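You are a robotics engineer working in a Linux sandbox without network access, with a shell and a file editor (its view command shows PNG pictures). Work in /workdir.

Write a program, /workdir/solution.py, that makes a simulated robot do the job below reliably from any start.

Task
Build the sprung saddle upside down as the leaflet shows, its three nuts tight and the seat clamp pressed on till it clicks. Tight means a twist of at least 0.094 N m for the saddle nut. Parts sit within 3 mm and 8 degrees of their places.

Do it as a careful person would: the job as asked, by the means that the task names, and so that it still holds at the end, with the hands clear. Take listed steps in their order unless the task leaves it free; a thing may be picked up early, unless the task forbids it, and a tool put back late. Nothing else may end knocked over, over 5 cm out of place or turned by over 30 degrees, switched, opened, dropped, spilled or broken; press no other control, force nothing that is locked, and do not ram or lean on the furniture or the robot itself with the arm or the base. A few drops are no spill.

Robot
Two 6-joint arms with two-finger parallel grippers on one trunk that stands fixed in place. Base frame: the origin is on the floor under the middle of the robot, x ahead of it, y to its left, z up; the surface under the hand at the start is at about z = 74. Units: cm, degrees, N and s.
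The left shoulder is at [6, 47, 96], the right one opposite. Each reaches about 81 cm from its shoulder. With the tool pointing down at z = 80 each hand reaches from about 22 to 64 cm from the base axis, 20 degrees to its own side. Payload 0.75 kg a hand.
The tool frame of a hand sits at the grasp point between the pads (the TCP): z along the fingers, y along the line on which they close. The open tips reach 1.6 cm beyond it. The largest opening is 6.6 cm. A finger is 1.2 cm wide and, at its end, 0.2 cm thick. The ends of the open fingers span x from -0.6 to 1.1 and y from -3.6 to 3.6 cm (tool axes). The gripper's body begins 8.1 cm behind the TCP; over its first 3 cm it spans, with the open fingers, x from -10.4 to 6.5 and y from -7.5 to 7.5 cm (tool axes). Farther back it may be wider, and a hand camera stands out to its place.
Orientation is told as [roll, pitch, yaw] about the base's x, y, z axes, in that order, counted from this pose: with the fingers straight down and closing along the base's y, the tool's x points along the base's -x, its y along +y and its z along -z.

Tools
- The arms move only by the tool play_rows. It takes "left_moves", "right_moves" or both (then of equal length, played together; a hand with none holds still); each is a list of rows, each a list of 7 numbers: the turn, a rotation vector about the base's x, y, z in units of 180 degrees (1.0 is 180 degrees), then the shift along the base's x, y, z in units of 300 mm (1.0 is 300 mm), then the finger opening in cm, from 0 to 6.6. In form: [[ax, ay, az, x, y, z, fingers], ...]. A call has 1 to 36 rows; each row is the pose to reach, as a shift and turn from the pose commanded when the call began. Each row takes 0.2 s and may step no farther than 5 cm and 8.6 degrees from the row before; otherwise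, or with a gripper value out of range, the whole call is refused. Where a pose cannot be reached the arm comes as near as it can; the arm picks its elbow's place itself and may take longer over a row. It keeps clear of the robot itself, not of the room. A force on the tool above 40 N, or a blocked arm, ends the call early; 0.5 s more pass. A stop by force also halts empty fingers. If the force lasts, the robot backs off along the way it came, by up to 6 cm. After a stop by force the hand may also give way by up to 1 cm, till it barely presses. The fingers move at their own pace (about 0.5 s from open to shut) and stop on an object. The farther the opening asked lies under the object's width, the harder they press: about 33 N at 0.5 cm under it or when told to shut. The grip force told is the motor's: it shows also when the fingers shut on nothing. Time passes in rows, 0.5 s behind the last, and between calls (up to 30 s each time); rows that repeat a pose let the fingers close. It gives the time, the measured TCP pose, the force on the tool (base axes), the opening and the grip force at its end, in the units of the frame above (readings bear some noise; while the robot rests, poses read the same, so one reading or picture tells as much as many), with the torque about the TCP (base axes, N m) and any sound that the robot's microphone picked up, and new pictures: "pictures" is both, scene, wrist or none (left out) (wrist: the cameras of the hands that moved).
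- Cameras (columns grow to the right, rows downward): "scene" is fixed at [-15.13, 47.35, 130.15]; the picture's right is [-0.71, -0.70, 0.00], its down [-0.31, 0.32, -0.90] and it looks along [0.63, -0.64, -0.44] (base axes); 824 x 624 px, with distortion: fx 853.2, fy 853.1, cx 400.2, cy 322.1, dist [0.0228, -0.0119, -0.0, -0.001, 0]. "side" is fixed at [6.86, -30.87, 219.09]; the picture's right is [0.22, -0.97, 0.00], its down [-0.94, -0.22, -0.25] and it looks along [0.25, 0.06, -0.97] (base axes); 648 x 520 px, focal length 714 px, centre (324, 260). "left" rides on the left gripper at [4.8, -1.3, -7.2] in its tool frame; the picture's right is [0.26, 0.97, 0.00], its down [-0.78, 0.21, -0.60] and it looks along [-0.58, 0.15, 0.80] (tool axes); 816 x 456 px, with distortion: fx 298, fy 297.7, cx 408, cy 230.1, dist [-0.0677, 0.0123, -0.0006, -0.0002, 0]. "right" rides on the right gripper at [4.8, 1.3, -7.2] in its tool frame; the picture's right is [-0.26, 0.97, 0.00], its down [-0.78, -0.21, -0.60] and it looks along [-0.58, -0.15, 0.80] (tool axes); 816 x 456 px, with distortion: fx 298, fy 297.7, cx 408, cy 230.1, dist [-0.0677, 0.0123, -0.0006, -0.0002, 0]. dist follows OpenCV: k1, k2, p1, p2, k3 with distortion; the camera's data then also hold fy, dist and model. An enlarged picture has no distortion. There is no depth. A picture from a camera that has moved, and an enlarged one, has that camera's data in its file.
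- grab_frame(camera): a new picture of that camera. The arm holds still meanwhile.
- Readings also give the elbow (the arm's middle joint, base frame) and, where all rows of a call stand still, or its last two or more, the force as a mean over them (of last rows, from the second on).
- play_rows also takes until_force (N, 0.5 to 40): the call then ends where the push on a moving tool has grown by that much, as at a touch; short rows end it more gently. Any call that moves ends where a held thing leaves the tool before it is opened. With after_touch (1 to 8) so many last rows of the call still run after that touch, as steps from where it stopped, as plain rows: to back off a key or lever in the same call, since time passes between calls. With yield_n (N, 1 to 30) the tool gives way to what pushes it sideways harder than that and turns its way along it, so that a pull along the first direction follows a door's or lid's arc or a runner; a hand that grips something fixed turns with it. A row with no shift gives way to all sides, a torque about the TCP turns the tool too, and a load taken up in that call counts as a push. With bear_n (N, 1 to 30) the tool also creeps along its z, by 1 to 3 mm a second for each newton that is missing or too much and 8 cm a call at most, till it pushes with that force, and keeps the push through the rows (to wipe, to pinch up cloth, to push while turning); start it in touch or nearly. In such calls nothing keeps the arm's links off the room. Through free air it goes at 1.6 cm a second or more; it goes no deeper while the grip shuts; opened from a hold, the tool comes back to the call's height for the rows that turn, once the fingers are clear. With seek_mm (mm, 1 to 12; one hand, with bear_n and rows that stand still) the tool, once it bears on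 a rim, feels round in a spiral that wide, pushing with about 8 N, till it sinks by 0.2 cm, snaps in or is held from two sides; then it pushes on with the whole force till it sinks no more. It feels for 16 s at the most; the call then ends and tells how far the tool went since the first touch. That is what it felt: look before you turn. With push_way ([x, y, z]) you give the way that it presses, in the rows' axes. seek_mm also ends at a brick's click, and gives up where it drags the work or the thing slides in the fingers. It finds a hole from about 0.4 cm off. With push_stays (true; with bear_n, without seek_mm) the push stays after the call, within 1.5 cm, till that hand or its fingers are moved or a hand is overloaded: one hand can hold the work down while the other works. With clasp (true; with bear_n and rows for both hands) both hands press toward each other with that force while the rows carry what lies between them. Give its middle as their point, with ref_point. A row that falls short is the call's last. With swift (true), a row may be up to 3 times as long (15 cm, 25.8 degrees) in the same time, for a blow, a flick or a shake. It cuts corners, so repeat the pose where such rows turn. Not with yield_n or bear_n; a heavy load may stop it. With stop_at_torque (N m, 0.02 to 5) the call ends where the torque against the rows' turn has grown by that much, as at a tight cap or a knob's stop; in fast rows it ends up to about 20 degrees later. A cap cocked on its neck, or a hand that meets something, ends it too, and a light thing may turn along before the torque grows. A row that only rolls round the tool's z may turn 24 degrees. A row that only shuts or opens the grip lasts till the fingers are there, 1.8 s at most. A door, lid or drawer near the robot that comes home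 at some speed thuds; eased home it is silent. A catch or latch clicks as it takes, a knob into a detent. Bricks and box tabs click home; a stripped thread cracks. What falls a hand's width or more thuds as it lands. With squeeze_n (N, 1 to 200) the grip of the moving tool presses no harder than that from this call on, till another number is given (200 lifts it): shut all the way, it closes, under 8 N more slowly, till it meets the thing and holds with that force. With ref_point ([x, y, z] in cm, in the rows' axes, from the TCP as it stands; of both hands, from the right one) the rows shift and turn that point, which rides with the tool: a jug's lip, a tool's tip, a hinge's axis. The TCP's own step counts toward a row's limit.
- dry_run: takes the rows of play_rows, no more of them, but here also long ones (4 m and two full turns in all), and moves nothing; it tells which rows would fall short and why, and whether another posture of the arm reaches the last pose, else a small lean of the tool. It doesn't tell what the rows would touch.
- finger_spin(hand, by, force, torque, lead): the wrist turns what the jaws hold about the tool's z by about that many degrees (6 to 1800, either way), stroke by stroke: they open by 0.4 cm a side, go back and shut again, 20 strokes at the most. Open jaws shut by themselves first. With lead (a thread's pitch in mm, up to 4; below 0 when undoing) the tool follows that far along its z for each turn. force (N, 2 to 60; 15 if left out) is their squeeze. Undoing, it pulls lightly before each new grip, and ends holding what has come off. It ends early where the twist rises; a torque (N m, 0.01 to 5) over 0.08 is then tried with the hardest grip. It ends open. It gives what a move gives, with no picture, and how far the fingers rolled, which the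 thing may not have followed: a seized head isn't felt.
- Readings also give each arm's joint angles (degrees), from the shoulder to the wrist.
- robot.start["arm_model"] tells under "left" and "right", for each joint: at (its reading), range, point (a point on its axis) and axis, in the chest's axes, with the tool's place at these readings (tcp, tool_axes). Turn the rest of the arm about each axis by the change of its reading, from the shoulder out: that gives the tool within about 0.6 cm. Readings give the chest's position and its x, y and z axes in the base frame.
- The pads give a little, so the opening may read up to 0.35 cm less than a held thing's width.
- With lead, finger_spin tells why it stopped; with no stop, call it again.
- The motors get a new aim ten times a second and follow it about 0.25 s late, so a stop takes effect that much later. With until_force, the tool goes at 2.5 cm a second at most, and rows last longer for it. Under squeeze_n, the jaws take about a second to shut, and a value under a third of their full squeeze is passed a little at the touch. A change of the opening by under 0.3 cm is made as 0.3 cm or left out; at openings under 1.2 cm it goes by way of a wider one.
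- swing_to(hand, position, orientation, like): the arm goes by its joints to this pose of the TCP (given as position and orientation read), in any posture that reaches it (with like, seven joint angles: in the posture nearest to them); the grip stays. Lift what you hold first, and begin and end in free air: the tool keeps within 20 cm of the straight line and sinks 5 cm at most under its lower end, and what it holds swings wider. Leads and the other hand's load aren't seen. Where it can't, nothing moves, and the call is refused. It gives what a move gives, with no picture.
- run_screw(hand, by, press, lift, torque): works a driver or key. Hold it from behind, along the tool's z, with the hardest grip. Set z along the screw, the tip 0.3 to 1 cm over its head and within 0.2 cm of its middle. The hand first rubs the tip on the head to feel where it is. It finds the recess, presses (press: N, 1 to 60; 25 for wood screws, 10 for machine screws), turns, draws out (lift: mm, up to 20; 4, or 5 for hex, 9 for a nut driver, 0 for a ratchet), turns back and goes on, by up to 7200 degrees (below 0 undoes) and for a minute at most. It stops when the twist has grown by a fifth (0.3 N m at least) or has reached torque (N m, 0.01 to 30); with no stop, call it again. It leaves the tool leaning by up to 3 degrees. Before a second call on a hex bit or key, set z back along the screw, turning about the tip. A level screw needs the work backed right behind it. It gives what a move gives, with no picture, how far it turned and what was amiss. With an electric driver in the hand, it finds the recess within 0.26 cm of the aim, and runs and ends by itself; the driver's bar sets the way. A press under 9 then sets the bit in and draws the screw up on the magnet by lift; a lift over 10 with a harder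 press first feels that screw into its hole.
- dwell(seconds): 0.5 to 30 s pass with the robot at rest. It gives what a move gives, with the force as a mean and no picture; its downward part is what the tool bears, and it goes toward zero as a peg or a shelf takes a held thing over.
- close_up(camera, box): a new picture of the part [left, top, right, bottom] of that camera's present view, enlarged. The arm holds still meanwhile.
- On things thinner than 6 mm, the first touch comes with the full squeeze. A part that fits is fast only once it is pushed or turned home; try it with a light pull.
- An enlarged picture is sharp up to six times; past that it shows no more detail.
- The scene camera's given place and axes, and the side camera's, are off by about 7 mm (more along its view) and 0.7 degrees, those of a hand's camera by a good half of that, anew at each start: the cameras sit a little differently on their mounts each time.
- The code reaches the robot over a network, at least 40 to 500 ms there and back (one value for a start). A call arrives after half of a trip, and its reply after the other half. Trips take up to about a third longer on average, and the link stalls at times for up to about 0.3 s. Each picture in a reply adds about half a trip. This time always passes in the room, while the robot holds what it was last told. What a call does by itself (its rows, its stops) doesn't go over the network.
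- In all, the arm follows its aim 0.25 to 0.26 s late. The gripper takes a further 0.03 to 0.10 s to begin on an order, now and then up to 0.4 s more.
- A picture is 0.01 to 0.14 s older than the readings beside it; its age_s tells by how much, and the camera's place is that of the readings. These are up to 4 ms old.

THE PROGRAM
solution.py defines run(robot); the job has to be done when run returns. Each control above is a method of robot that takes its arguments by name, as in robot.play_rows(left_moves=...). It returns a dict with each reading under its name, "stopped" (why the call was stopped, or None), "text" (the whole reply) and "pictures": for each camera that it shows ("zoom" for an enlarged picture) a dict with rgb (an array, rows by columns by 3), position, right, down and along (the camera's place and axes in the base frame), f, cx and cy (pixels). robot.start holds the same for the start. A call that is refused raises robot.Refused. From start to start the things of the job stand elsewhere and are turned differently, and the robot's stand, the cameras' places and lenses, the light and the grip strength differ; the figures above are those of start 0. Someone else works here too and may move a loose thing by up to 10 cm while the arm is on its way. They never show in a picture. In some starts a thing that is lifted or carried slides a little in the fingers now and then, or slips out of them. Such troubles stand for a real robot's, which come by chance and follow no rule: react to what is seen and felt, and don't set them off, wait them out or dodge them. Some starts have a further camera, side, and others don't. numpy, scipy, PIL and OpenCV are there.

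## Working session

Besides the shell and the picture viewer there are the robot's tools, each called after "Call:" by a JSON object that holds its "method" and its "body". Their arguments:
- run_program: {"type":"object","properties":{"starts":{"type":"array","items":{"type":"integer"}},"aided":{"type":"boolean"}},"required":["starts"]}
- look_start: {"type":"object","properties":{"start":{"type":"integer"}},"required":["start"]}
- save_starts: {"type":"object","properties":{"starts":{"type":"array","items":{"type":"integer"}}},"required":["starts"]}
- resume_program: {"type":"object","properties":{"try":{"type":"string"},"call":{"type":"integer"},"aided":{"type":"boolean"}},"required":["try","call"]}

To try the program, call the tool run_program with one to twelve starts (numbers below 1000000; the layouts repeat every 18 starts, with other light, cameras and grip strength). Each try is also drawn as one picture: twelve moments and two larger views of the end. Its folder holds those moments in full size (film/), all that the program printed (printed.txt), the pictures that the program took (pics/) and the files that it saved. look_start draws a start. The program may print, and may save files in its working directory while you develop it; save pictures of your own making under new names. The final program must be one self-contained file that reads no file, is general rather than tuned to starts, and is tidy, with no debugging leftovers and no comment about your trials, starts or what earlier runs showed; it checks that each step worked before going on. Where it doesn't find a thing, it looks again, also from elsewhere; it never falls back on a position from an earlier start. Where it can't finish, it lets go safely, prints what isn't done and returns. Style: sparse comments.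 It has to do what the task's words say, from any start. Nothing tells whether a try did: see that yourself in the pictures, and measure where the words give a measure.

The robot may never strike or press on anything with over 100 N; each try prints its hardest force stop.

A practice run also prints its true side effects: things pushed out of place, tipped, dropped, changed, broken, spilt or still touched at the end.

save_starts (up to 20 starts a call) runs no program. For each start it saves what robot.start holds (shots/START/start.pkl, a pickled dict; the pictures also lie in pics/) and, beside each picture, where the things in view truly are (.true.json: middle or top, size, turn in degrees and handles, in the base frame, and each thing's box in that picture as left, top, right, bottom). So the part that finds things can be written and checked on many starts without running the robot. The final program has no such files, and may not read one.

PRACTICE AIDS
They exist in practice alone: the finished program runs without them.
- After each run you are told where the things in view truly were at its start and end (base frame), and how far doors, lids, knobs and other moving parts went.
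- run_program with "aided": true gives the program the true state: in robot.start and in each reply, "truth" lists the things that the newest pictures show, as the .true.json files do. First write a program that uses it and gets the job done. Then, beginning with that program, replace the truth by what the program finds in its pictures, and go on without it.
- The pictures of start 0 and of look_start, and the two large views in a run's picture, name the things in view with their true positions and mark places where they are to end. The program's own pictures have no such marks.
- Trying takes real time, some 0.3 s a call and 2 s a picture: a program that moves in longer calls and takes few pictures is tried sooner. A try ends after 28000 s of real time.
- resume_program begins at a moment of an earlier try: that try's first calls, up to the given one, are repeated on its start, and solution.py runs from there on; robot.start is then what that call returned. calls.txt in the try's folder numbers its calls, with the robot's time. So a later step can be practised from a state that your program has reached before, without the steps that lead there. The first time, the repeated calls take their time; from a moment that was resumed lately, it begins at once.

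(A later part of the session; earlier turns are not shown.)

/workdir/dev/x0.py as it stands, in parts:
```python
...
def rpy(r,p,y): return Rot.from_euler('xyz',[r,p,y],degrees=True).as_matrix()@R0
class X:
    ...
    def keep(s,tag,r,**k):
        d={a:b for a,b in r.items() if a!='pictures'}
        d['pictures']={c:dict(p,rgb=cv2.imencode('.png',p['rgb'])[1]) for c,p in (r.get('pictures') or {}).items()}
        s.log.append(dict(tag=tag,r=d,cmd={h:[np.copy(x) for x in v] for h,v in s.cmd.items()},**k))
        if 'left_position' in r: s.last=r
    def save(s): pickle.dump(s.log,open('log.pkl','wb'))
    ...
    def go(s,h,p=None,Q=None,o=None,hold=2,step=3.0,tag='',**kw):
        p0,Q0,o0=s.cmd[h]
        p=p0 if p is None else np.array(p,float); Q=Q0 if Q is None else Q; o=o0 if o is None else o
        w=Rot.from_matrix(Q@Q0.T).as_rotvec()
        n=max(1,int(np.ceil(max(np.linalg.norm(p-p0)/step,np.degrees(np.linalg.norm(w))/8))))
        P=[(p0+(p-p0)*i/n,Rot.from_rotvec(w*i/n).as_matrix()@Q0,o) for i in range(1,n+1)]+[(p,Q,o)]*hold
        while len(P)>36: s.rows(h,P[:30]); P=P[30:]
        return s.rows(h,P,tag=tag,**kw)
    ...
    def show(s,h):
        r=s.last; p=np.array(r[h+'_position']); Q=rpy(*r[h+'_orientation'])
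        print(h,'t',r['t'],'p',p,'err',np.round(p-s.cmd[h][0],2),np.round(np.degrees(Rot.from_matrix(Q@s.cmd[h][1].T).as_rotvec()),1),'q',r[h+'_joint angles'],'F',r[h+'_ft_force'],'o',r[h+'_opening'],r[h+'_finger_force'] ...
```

Call:
{"method": "run_program", "body": {"starts": [0]}}

```text
start 0: the program ran to its end; ended at 56 s after 36 calls; force stops 0; side effects: none; picture: runs/003_start0/film.png
truly, at the start (base frame, cm): spring cushion middle [56.8, 17.6, 74.4], turned 20.0 degrees; coil spring middle [37.9, 12.9, 76.5], turned 81.0 degrees; saddle washer middle [41.0, 7.0, 75.8], turned -90.0 degrees; spring cushion middle [46.1, -0.2, 75.3], turned 178.0 degrees; coil spring middle [53.6, -2.2, 77.4], turned -112.0 degrees; saddle washer middle [41.0, 1.5, 75.8], turned -90.0 degrees; nose spacer middle [29.6, 1.1, 76.4], turned 64.0 degrees; rail frame middle [43.1, -55.3, 75.2], turned -15.0 degrees; saddle nut middle [34.0, 7.0, 76.0], turned -90.0 degrees; saddle nut middle [34.0, 1.5, 76.0], turned -90.0 degrees; saddle nut middle [34.0, -4.0, 76.0], turned -90.0 degrees; seat clamp middle [38.4, -37.5, 76.3], turned 100.0 degrees; saddle top middle [44.1, -21.0, 80.5], turned -90.0 degrees; saddle board middle [44.5, -22.0, 76.4], turned -90.0 degrees
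truly, at the end (base frame, cm): spring cushion middle [56.8, 17.6, 74.4], turned 20.0 degrees; coil spring middle [37.9, 12.9, 76.5], turned 81.0 degrees; saddle washer middle [41.0, 7.0, 75.8], turned -90.0 degrees; spring cushion middle [46.1, -0.2, 75.3], turned 178.0 degrees; coil spring middle [53.6, -2.2, 77.4], turned -112.0 degrees; saddle washer middle [41.0, 1.5, 75.8], turned -90.0 degrees; nose spacer middle [29.6, 1.1, 76.4], turned 64.0 degrees; rail frame middle [43.1, -55.3, 75.2], turned -15.0 degrees; saddle nut middle [34.0, 7.0, 76.0], turned -90.0 degrees; saddle nut middle [34.0, 1.5, 76.0], turned -90.0 degrees; saddle nut middle [34.0, -4.0, 76.0], turned -90.0 degrees; seat clamp middle [38.4, -37.5, 76.3], turned 100.0 degrees; saddle top middle [44.1, -21.0, 80.5], turned -90.0 degrees; saddle board middle [44.5, -22.0, 76.4], turned -90.0 degrees; saddle leaflet middle [75.2, -13.7, 87.3], turned -82.0 degrees
.3, 0.0, 87.6, 0.2, 81.6, 38.9] F [-1.3, -1.5, 0.9] o 0.0 25.6 None
15.505841493606567
right t 14.6 p [ 41.56 -21.23  96.09] err [-0.44 -0.23  0.09] [-0.1  0.4  0. ] q [35.9, 17.7, 0.0, 85.2, 0.2, 77.4, 35.8] F [-5.8, -3.0, -0.9] o 0.0 25.9 None
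right t 16.9 p [ 49.73 -21.1   96.02] err [-0.27 -0.1   0.02] [ 0.2  0.1 -0. ] q [30.5, 31.9, 0.0, 62.5, 0.3, 85.5, 30.5] F [-7.3, -5.1, -2.5] o 0.0 25.6 None
right t 19.4 p [ 42.11 -20.97  96.36] err [0.11 0.03 0.36] [ 0.5 -0.9 -0.1] q [30.3, 33.3, 0.0, 62.9, 12.7, 104.4, 31.2] F [0.8, 0.4, 1.6] o 0.0 26.1 None
right t 22.6 p [ 41.98 -21.22  94.98] err [-0.02 -0.22 -1.02] [-0.5  2.2 -0.2] q [35.3, 20.1, 0.0, 83.8, 0.9, 78.3, -9.8] F [6.6, 4.6, 1.0] o 0.0 25.7 None
right t 25.5 p [ 41.8  -21.2   95.02] err [-0.2  -0.2  -0.98] [-0.5  2.7 -0.1] q [35.3, 20.0, 0.0, 83.8, 1.1, 78.7, -54.9] F [0.6, 0.7, -1.3] o 0.0 26.1 None
right t 30.6 p [ 41.94 -21.15  95.  ] err [-0.06 -0.15 -1.  ] [-1.2  0.6  0.2] q [36.0, 19.5, 0.0, 84.7, -0.6, 77.1, 80.9] F [3.1, 1.6, -1.8] o 0.0 25.8 None
right t 33.5 p [ 41.81 -21.25  95.21] err [-0.19 -0.25 -0.79] [-2.   0.8 -0. ] q [36.2, 19.4, 0.0, 84.4, -1.1, 78.0, 126.5] F [-0.7, 0.4, -2.2] o 0.0 25.5 None
right t 37.6 p [ 41.94 -21.    95.18] err [-0.06  0.   -0.82] [-0.5  0.8 -0.3] q [35.8, 19.3, 0.0, 84.5, 0.1, 77.1, 36.1] F [3.1, 2.4, -1.1] o 0.0 26.0 None
right t 40.6 p [ 40.08 -37.95  92.22] err [0.08 0.05 0.22] [ 0.7 -0.3 -0.3] q [12.2, 16.6, 0.0, 97.0, 4.8, 85.6, 11.2] F [2.3, 0.5, 0.4] o 0.0 26.5 None
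right t 43.3 p [ 41.71 -51.86  92.24] err [-0.29  0.14  0.24] [ 0.8 -0.1 -0.3] q [-7.0, 18.5, 0.0, 94.2, -1.5, 87.3, -6.5] F [-6.0, 1.6, -2.0] o 0.0 26.1 None
right t 46.6 p [ 41.81 -52.02  91.46] err [-0.19 -0.02 -0.54] [0.2 0.9 0.1] q [-15.6, 16.0, 0.0, 99.7, 14.1, 80.0, 40.0] F [3.9, -1.4, -1.8] o 0.0 25.7 None
right t 51.7 p [35.9  -2.39 91.89] err [-0.1  -0.39 -0.11] [ 0.4 -0.2 -0.2] q [56.1, 39.7, 0.0, 56.8, 0.1, 83.1, 56.3] F [-4.8, -9.0, -2.1] o 0.0 25.7 None
right t 55.0 p [ 42.11 -20.91  99.03] err [ 0.11  0.09 -0.97] [-0.2  0.8  0. ] q [35.7, 18.2, 0.0, 78.8, 0.3, 83.8, 35.6] F [5.1, 4.6, 0.0] o 0.0 25.8 None
65.15425825119019
{'stopped': None, 'text': 'right hand would fall short: row 1, 2 (row 1: the arm is stretched; short by 9.7 cm and 0.0 degrees; no clear posture reaches the last pose from here)', 'right hand would fall short': 'row 1, 2 (row 1: the arm is stretched; short by 9.7 cm and 0.0 degrees; no clear posture reaches the last pose from here)', 'pictures': {}}
```

```bash
cd /workdir; ls runs
```

```text
002_start0
003_start0
```

```bash
cd /workdir; head -32 runs/003_start0/printed.txt; cat > dev/vw.py <<'E'
import pickle, cv2, numpy as np
def load(run):
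    L=pickle.load(open(f'/workdir/runs/{run}/log.pkl','rb'))
    for e in L:
        for p in e['r']['pictures'].values(): p['rgb']=cv2.imdecode(p['rgb'],1)
    return L
def sheet(ims,cols,out,w=None,labels=None):
    if w: ims=[cv2.resize(i,(w,int(i.shape[0]*w/i.shape[1])),interpolation=cv2.INTER_AREA if w<i.shape[1] else cv2.INTER_CUBIC) for i in ims]
    H=max(i.shape[0] for i in ims); W=max(i.shape[1] for i in ims)
    rows=(len(ims)+cols-1)//cols
    c=np.zeros((rows*H,cols*W,3),np.uint8)
    for k,i in enumerate(ims):
        i=np.ascontiguousarray(i[:,:,::-1]) if i.ndim==3 else cv2.cvtColor(i,cv2.COLOR_GRAY2BGR)
        cv2.putText(i,str(labels[k] if labels else k),(4,18),0,0.6,(0,255,255),2)
        c[k//cols*H:k//cols*H+i.shape[0],k%cols*W:k%cols*W+i.shape[1]]=i
    cv2.imwrite(out,c)
E
cd dev; python3 -c "
from vw import *
L=load('003_start0')
P=[e['r']['pictures']['right']['rgb'] for e in L if e['tag'] in('open','view')]
sheet(P[:6],2,'/tmp/a.png'); sheet(P[6:],3,'/tmp/b.png',w=600)
print([k for k in L[2]['r']], [k for k in L[3]['r']])
"
```

```text
/workdir/runs/003_start0 2 ['Refused', 'start']
left t 2.5 p [ 30.12  29.9  104.03] err [ 0.12 -0.1   0.03] [ 0.2  0.4 -0. ] q [35.3, -11.5, 0.0, 106.4, 0.1, 85.5, 35.2] F [5.0, -3.7, 2.1] o 6.6 0.1 None
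t: 2.5
left_position: [30.12, 29.9, 104.03]
left_orientation: [0.2, 0.4, 0.0]
left_ft_force: [5.0, -3.7, 2.1]
left_mean force: [4.48, -3.72, 2.51]
left_wrist_torque: [0.15, 0.1, 0.03]
left_opening: 6.6
left_finger_force: 0.1
left_joint angles: [35.3, -11.5, 0.0, 106.4, 0.1, 85.5, 35.2]
left_elbow: [5.89, 47.09, 126.6]
right_position: [31.15, -16.83, 106.55]
right_orientation: [-0.6, 0.3, 0.1]
right_ft_force: [-2.1, -1.2, -0.7]
right_mean force: [-1.22, -1.35, -1.42]
right_wrist_torque: [0.09, -0.04, 0.03]
right_opening: 6.6
right_finger_force: 0.1
right_joint angles: [50.2, 7.0, 0.0, 80.2, -0.1, 93.5, 50.1]
right_elbow: [12.09, -39.59, 125.09]
left joints allow a turn about the tool's z of: [210.0, -140.0]
chest position: [0.0, -0.0, 96.02]
chest axes: [[1.0, 0.0, 0.0], [0.0, 1.0, 0.0], [0.0, 0.0, 1.0]]
2.1755332946777344
right t 4.9 p [ 37.87 -21.06 100.59] err [-0.13 -0.06  0.59] [ 0.4 -0.2  0. ] q [39.0, 10.2, 0.0, 87.2, 0.2, 82.1, 38.9] F [0.2, 0.1, 2.1] o 6.6 0.1 None
5.591730356216431
right t 7.4 p [ 37.92 -21.11 100.55] err [-0.08 -0.11  0.55] [ 0.4 -0.2  0. ] q [39.0, 10.3, 0.0, 87.3, 0.2, 82.1, 38.9] F [0.5, -0.1, 0.9] o 4.0 0.1 None
9.060395956039429
right t 10.0 p [ 37.94 -21.08 100.32] err [-0.06 -0.08  0.32] [ 0.5 -0.3  0. ] q [39.0, 10.3, 0.0, 87.6, 0.2, 81.6, 38.9] F [-1.4, -1.0, 0.5] o 2.0 0.1 None
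12.255135297775269
right t 12.5 p [ 37.94 -21.08 100.31] err [-0.06 -0.08  0.31] [ 0.4 -0.3  0. ] q [39.0, 10.3, 0.0, 87.6, 0.2, 81.6, 38.9] F [-1.3, -1.5, 0.9] o 0.0 25.6 None
['stopped', 'text', 't', 'left_position', 'left_orientation', 'left_ft_force', 'left_mean force', 'left_wrist_torque', 'left_opening', 'left_finger_force', 'left_joint angles', 'left_elbow', 'right_position', 'right_orientation', 'right_ft_force', 'right_mean force', 'right_wrist_torque', 'right_opening', 'right_finger_force', 'right_joint angles', 'right_elbow', "right joints allow a turn about the tool's z of", 'chest position', 'chest axes', 'pictures'] ['stopped', 'text', 'taken', 'pictures']
```

View /tmp/a.png

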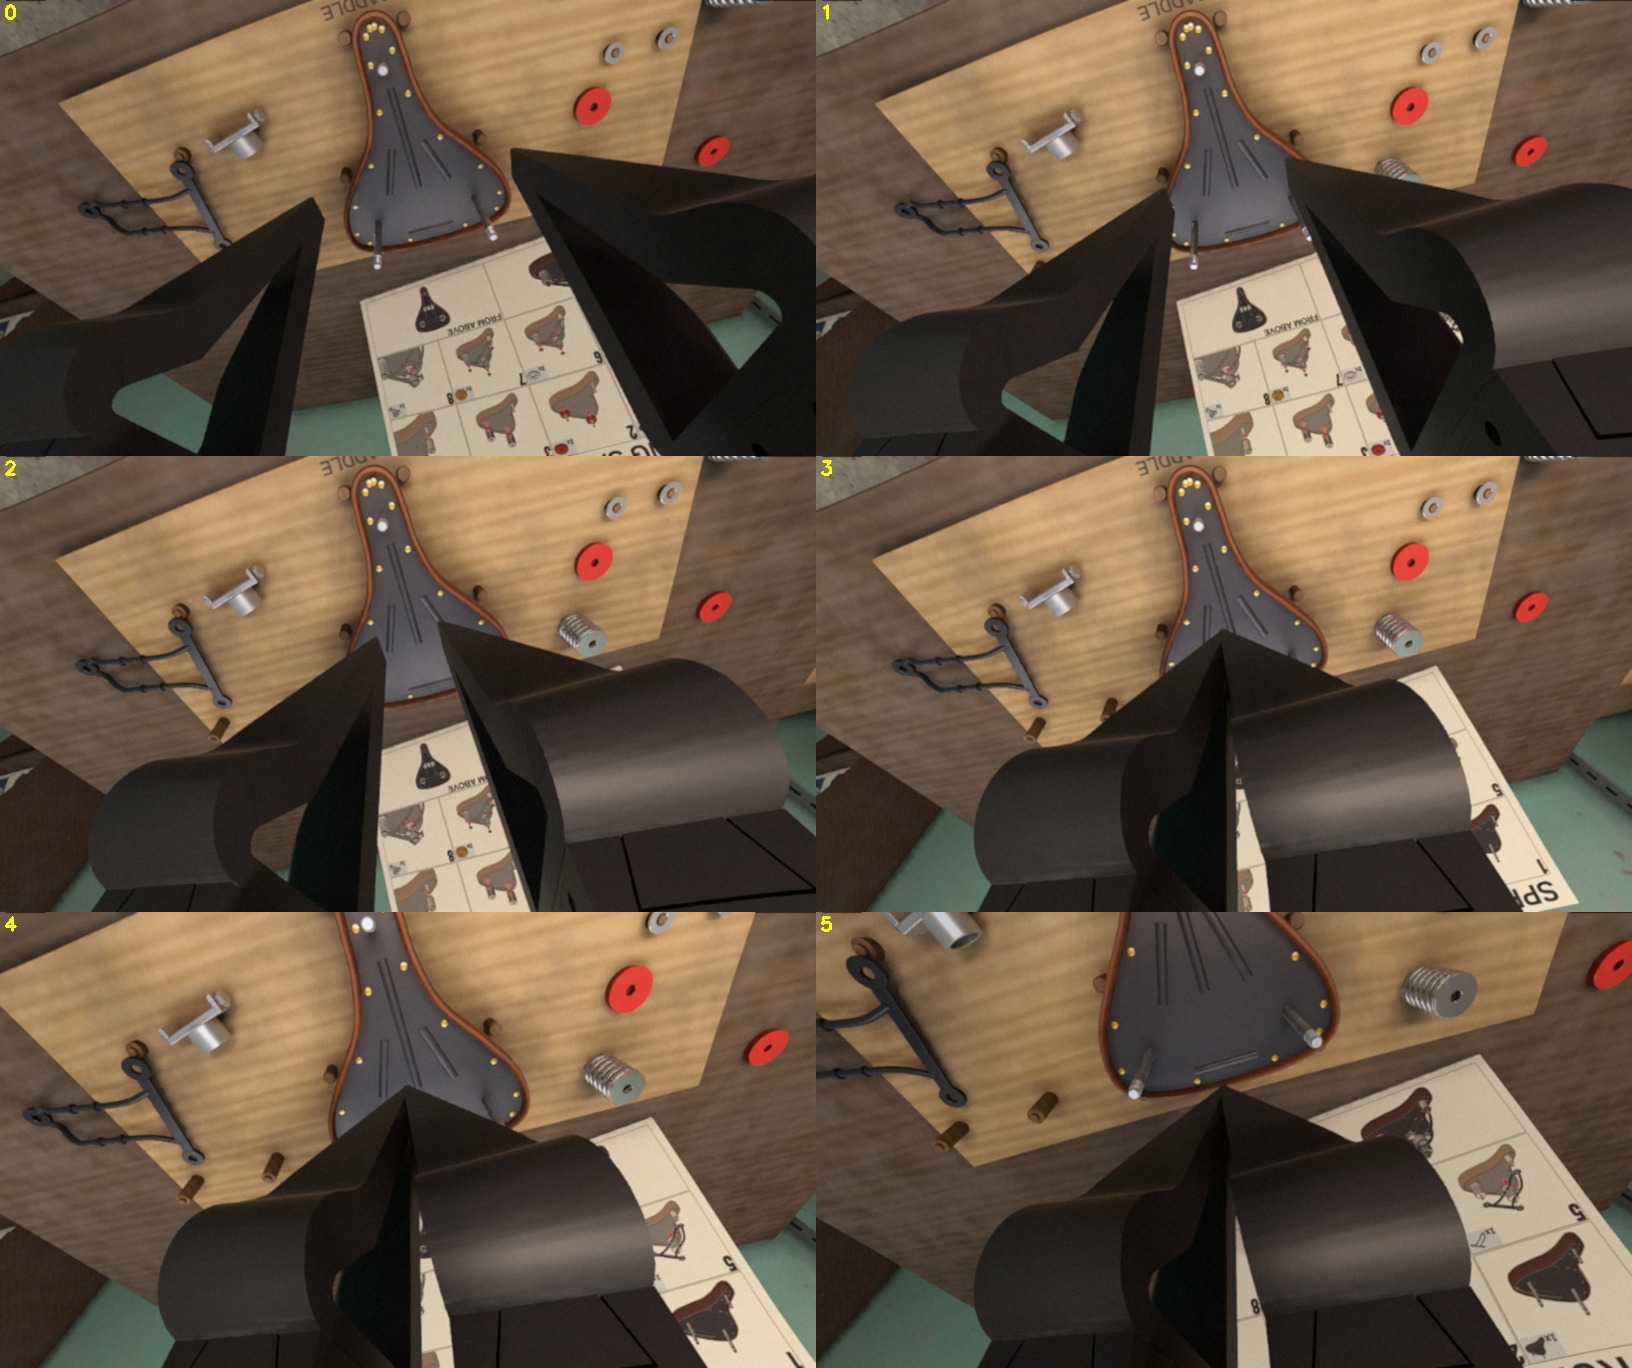

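View /tmp/b.png

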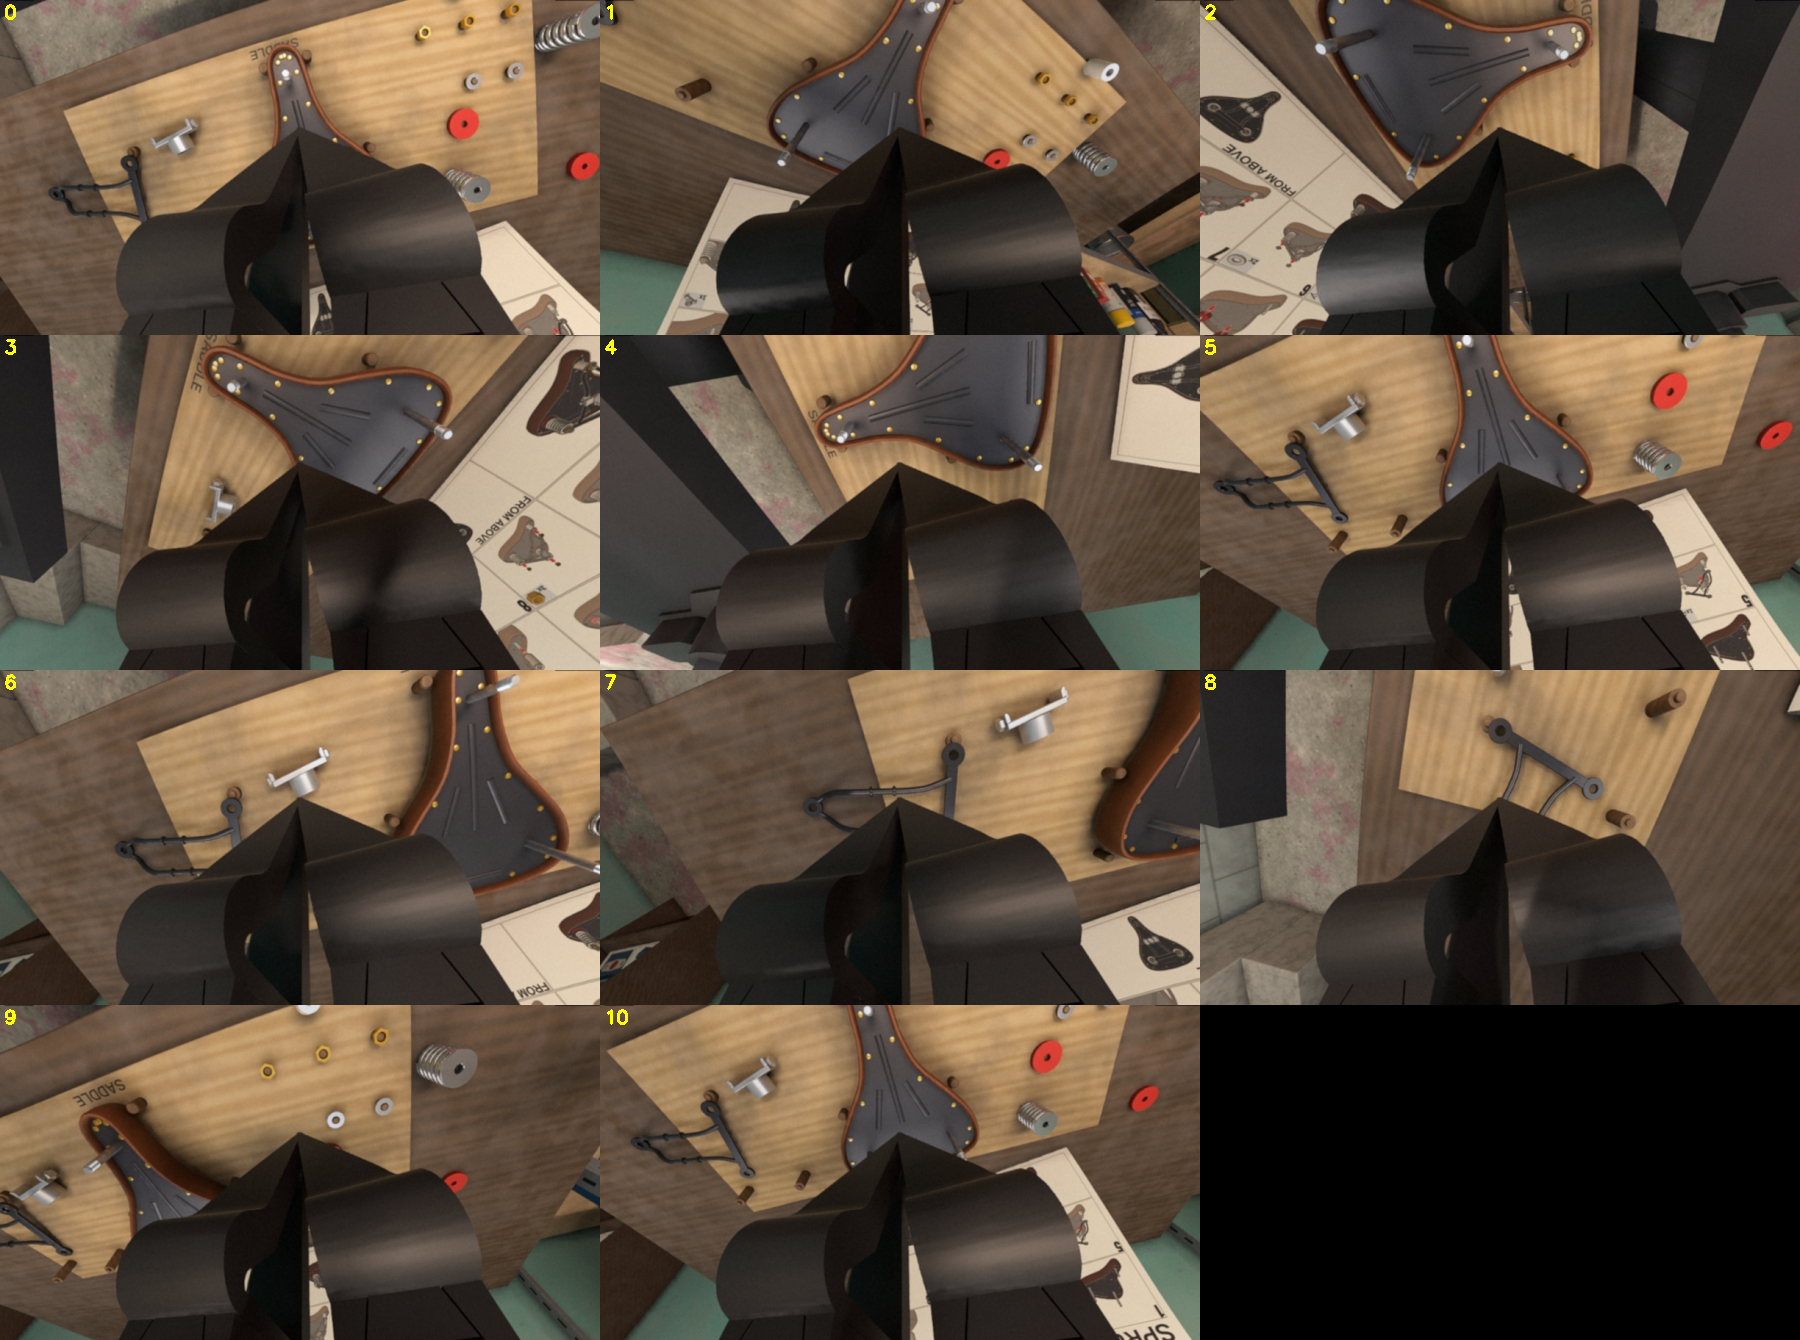

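```bash
cd /workdir; cat > solution.py <<'E'
import sys,os,time; sys.path.insert(0,'/workdir/dev')
from x0 import *
def run(robot):
    x=X(robot); t0=time.time(); print(t0)
    x.go('left',[30,30,104],rpy(0,0,0))
    h='right'; p=np.array([46,-18,96.])
    r=robot.swing_to(hand=h,position=list(p),orientation=[0,0,0]); x.cmd[h]=[p.copy(),rpy(0,0,0),6.6]; x.keep('swing',r); x.show(h)
    for k in range(3):
        r=robot.dwell(seconds=2); x.keep('dwell',r); x.show(h)
    for ax in range(3):
        print('axis',ax)
        for d in [2,4,6,7,8,9,10,9,8,7,6,4,2,1,0]:
            q=p.copy(); q[ax]+=d/10; x.go(h,q,hold=0,tag='step'); x.show(h)
    print('dither')
    for tgt in ([42,-18,99],[46,-18,96],[50,-22,92],[46,-18,96]):
        x.go(h,tgt,hold=0); x.show(h)
        P=[]
        for k in range(12):
            a=0.8*(1-k/12)*(-1)**k
            P.append((np.array(tgt)+a*np.array([0.8,0.6,0.0]),rpy(0,0,0),6.6))
        x.rows(h,P+[(np.array(tgt),rpy(0,0,0),6.6)]); x.show(h)
    print(time.time()-t0)
    x.save()
E
```

```text
(no output)
```

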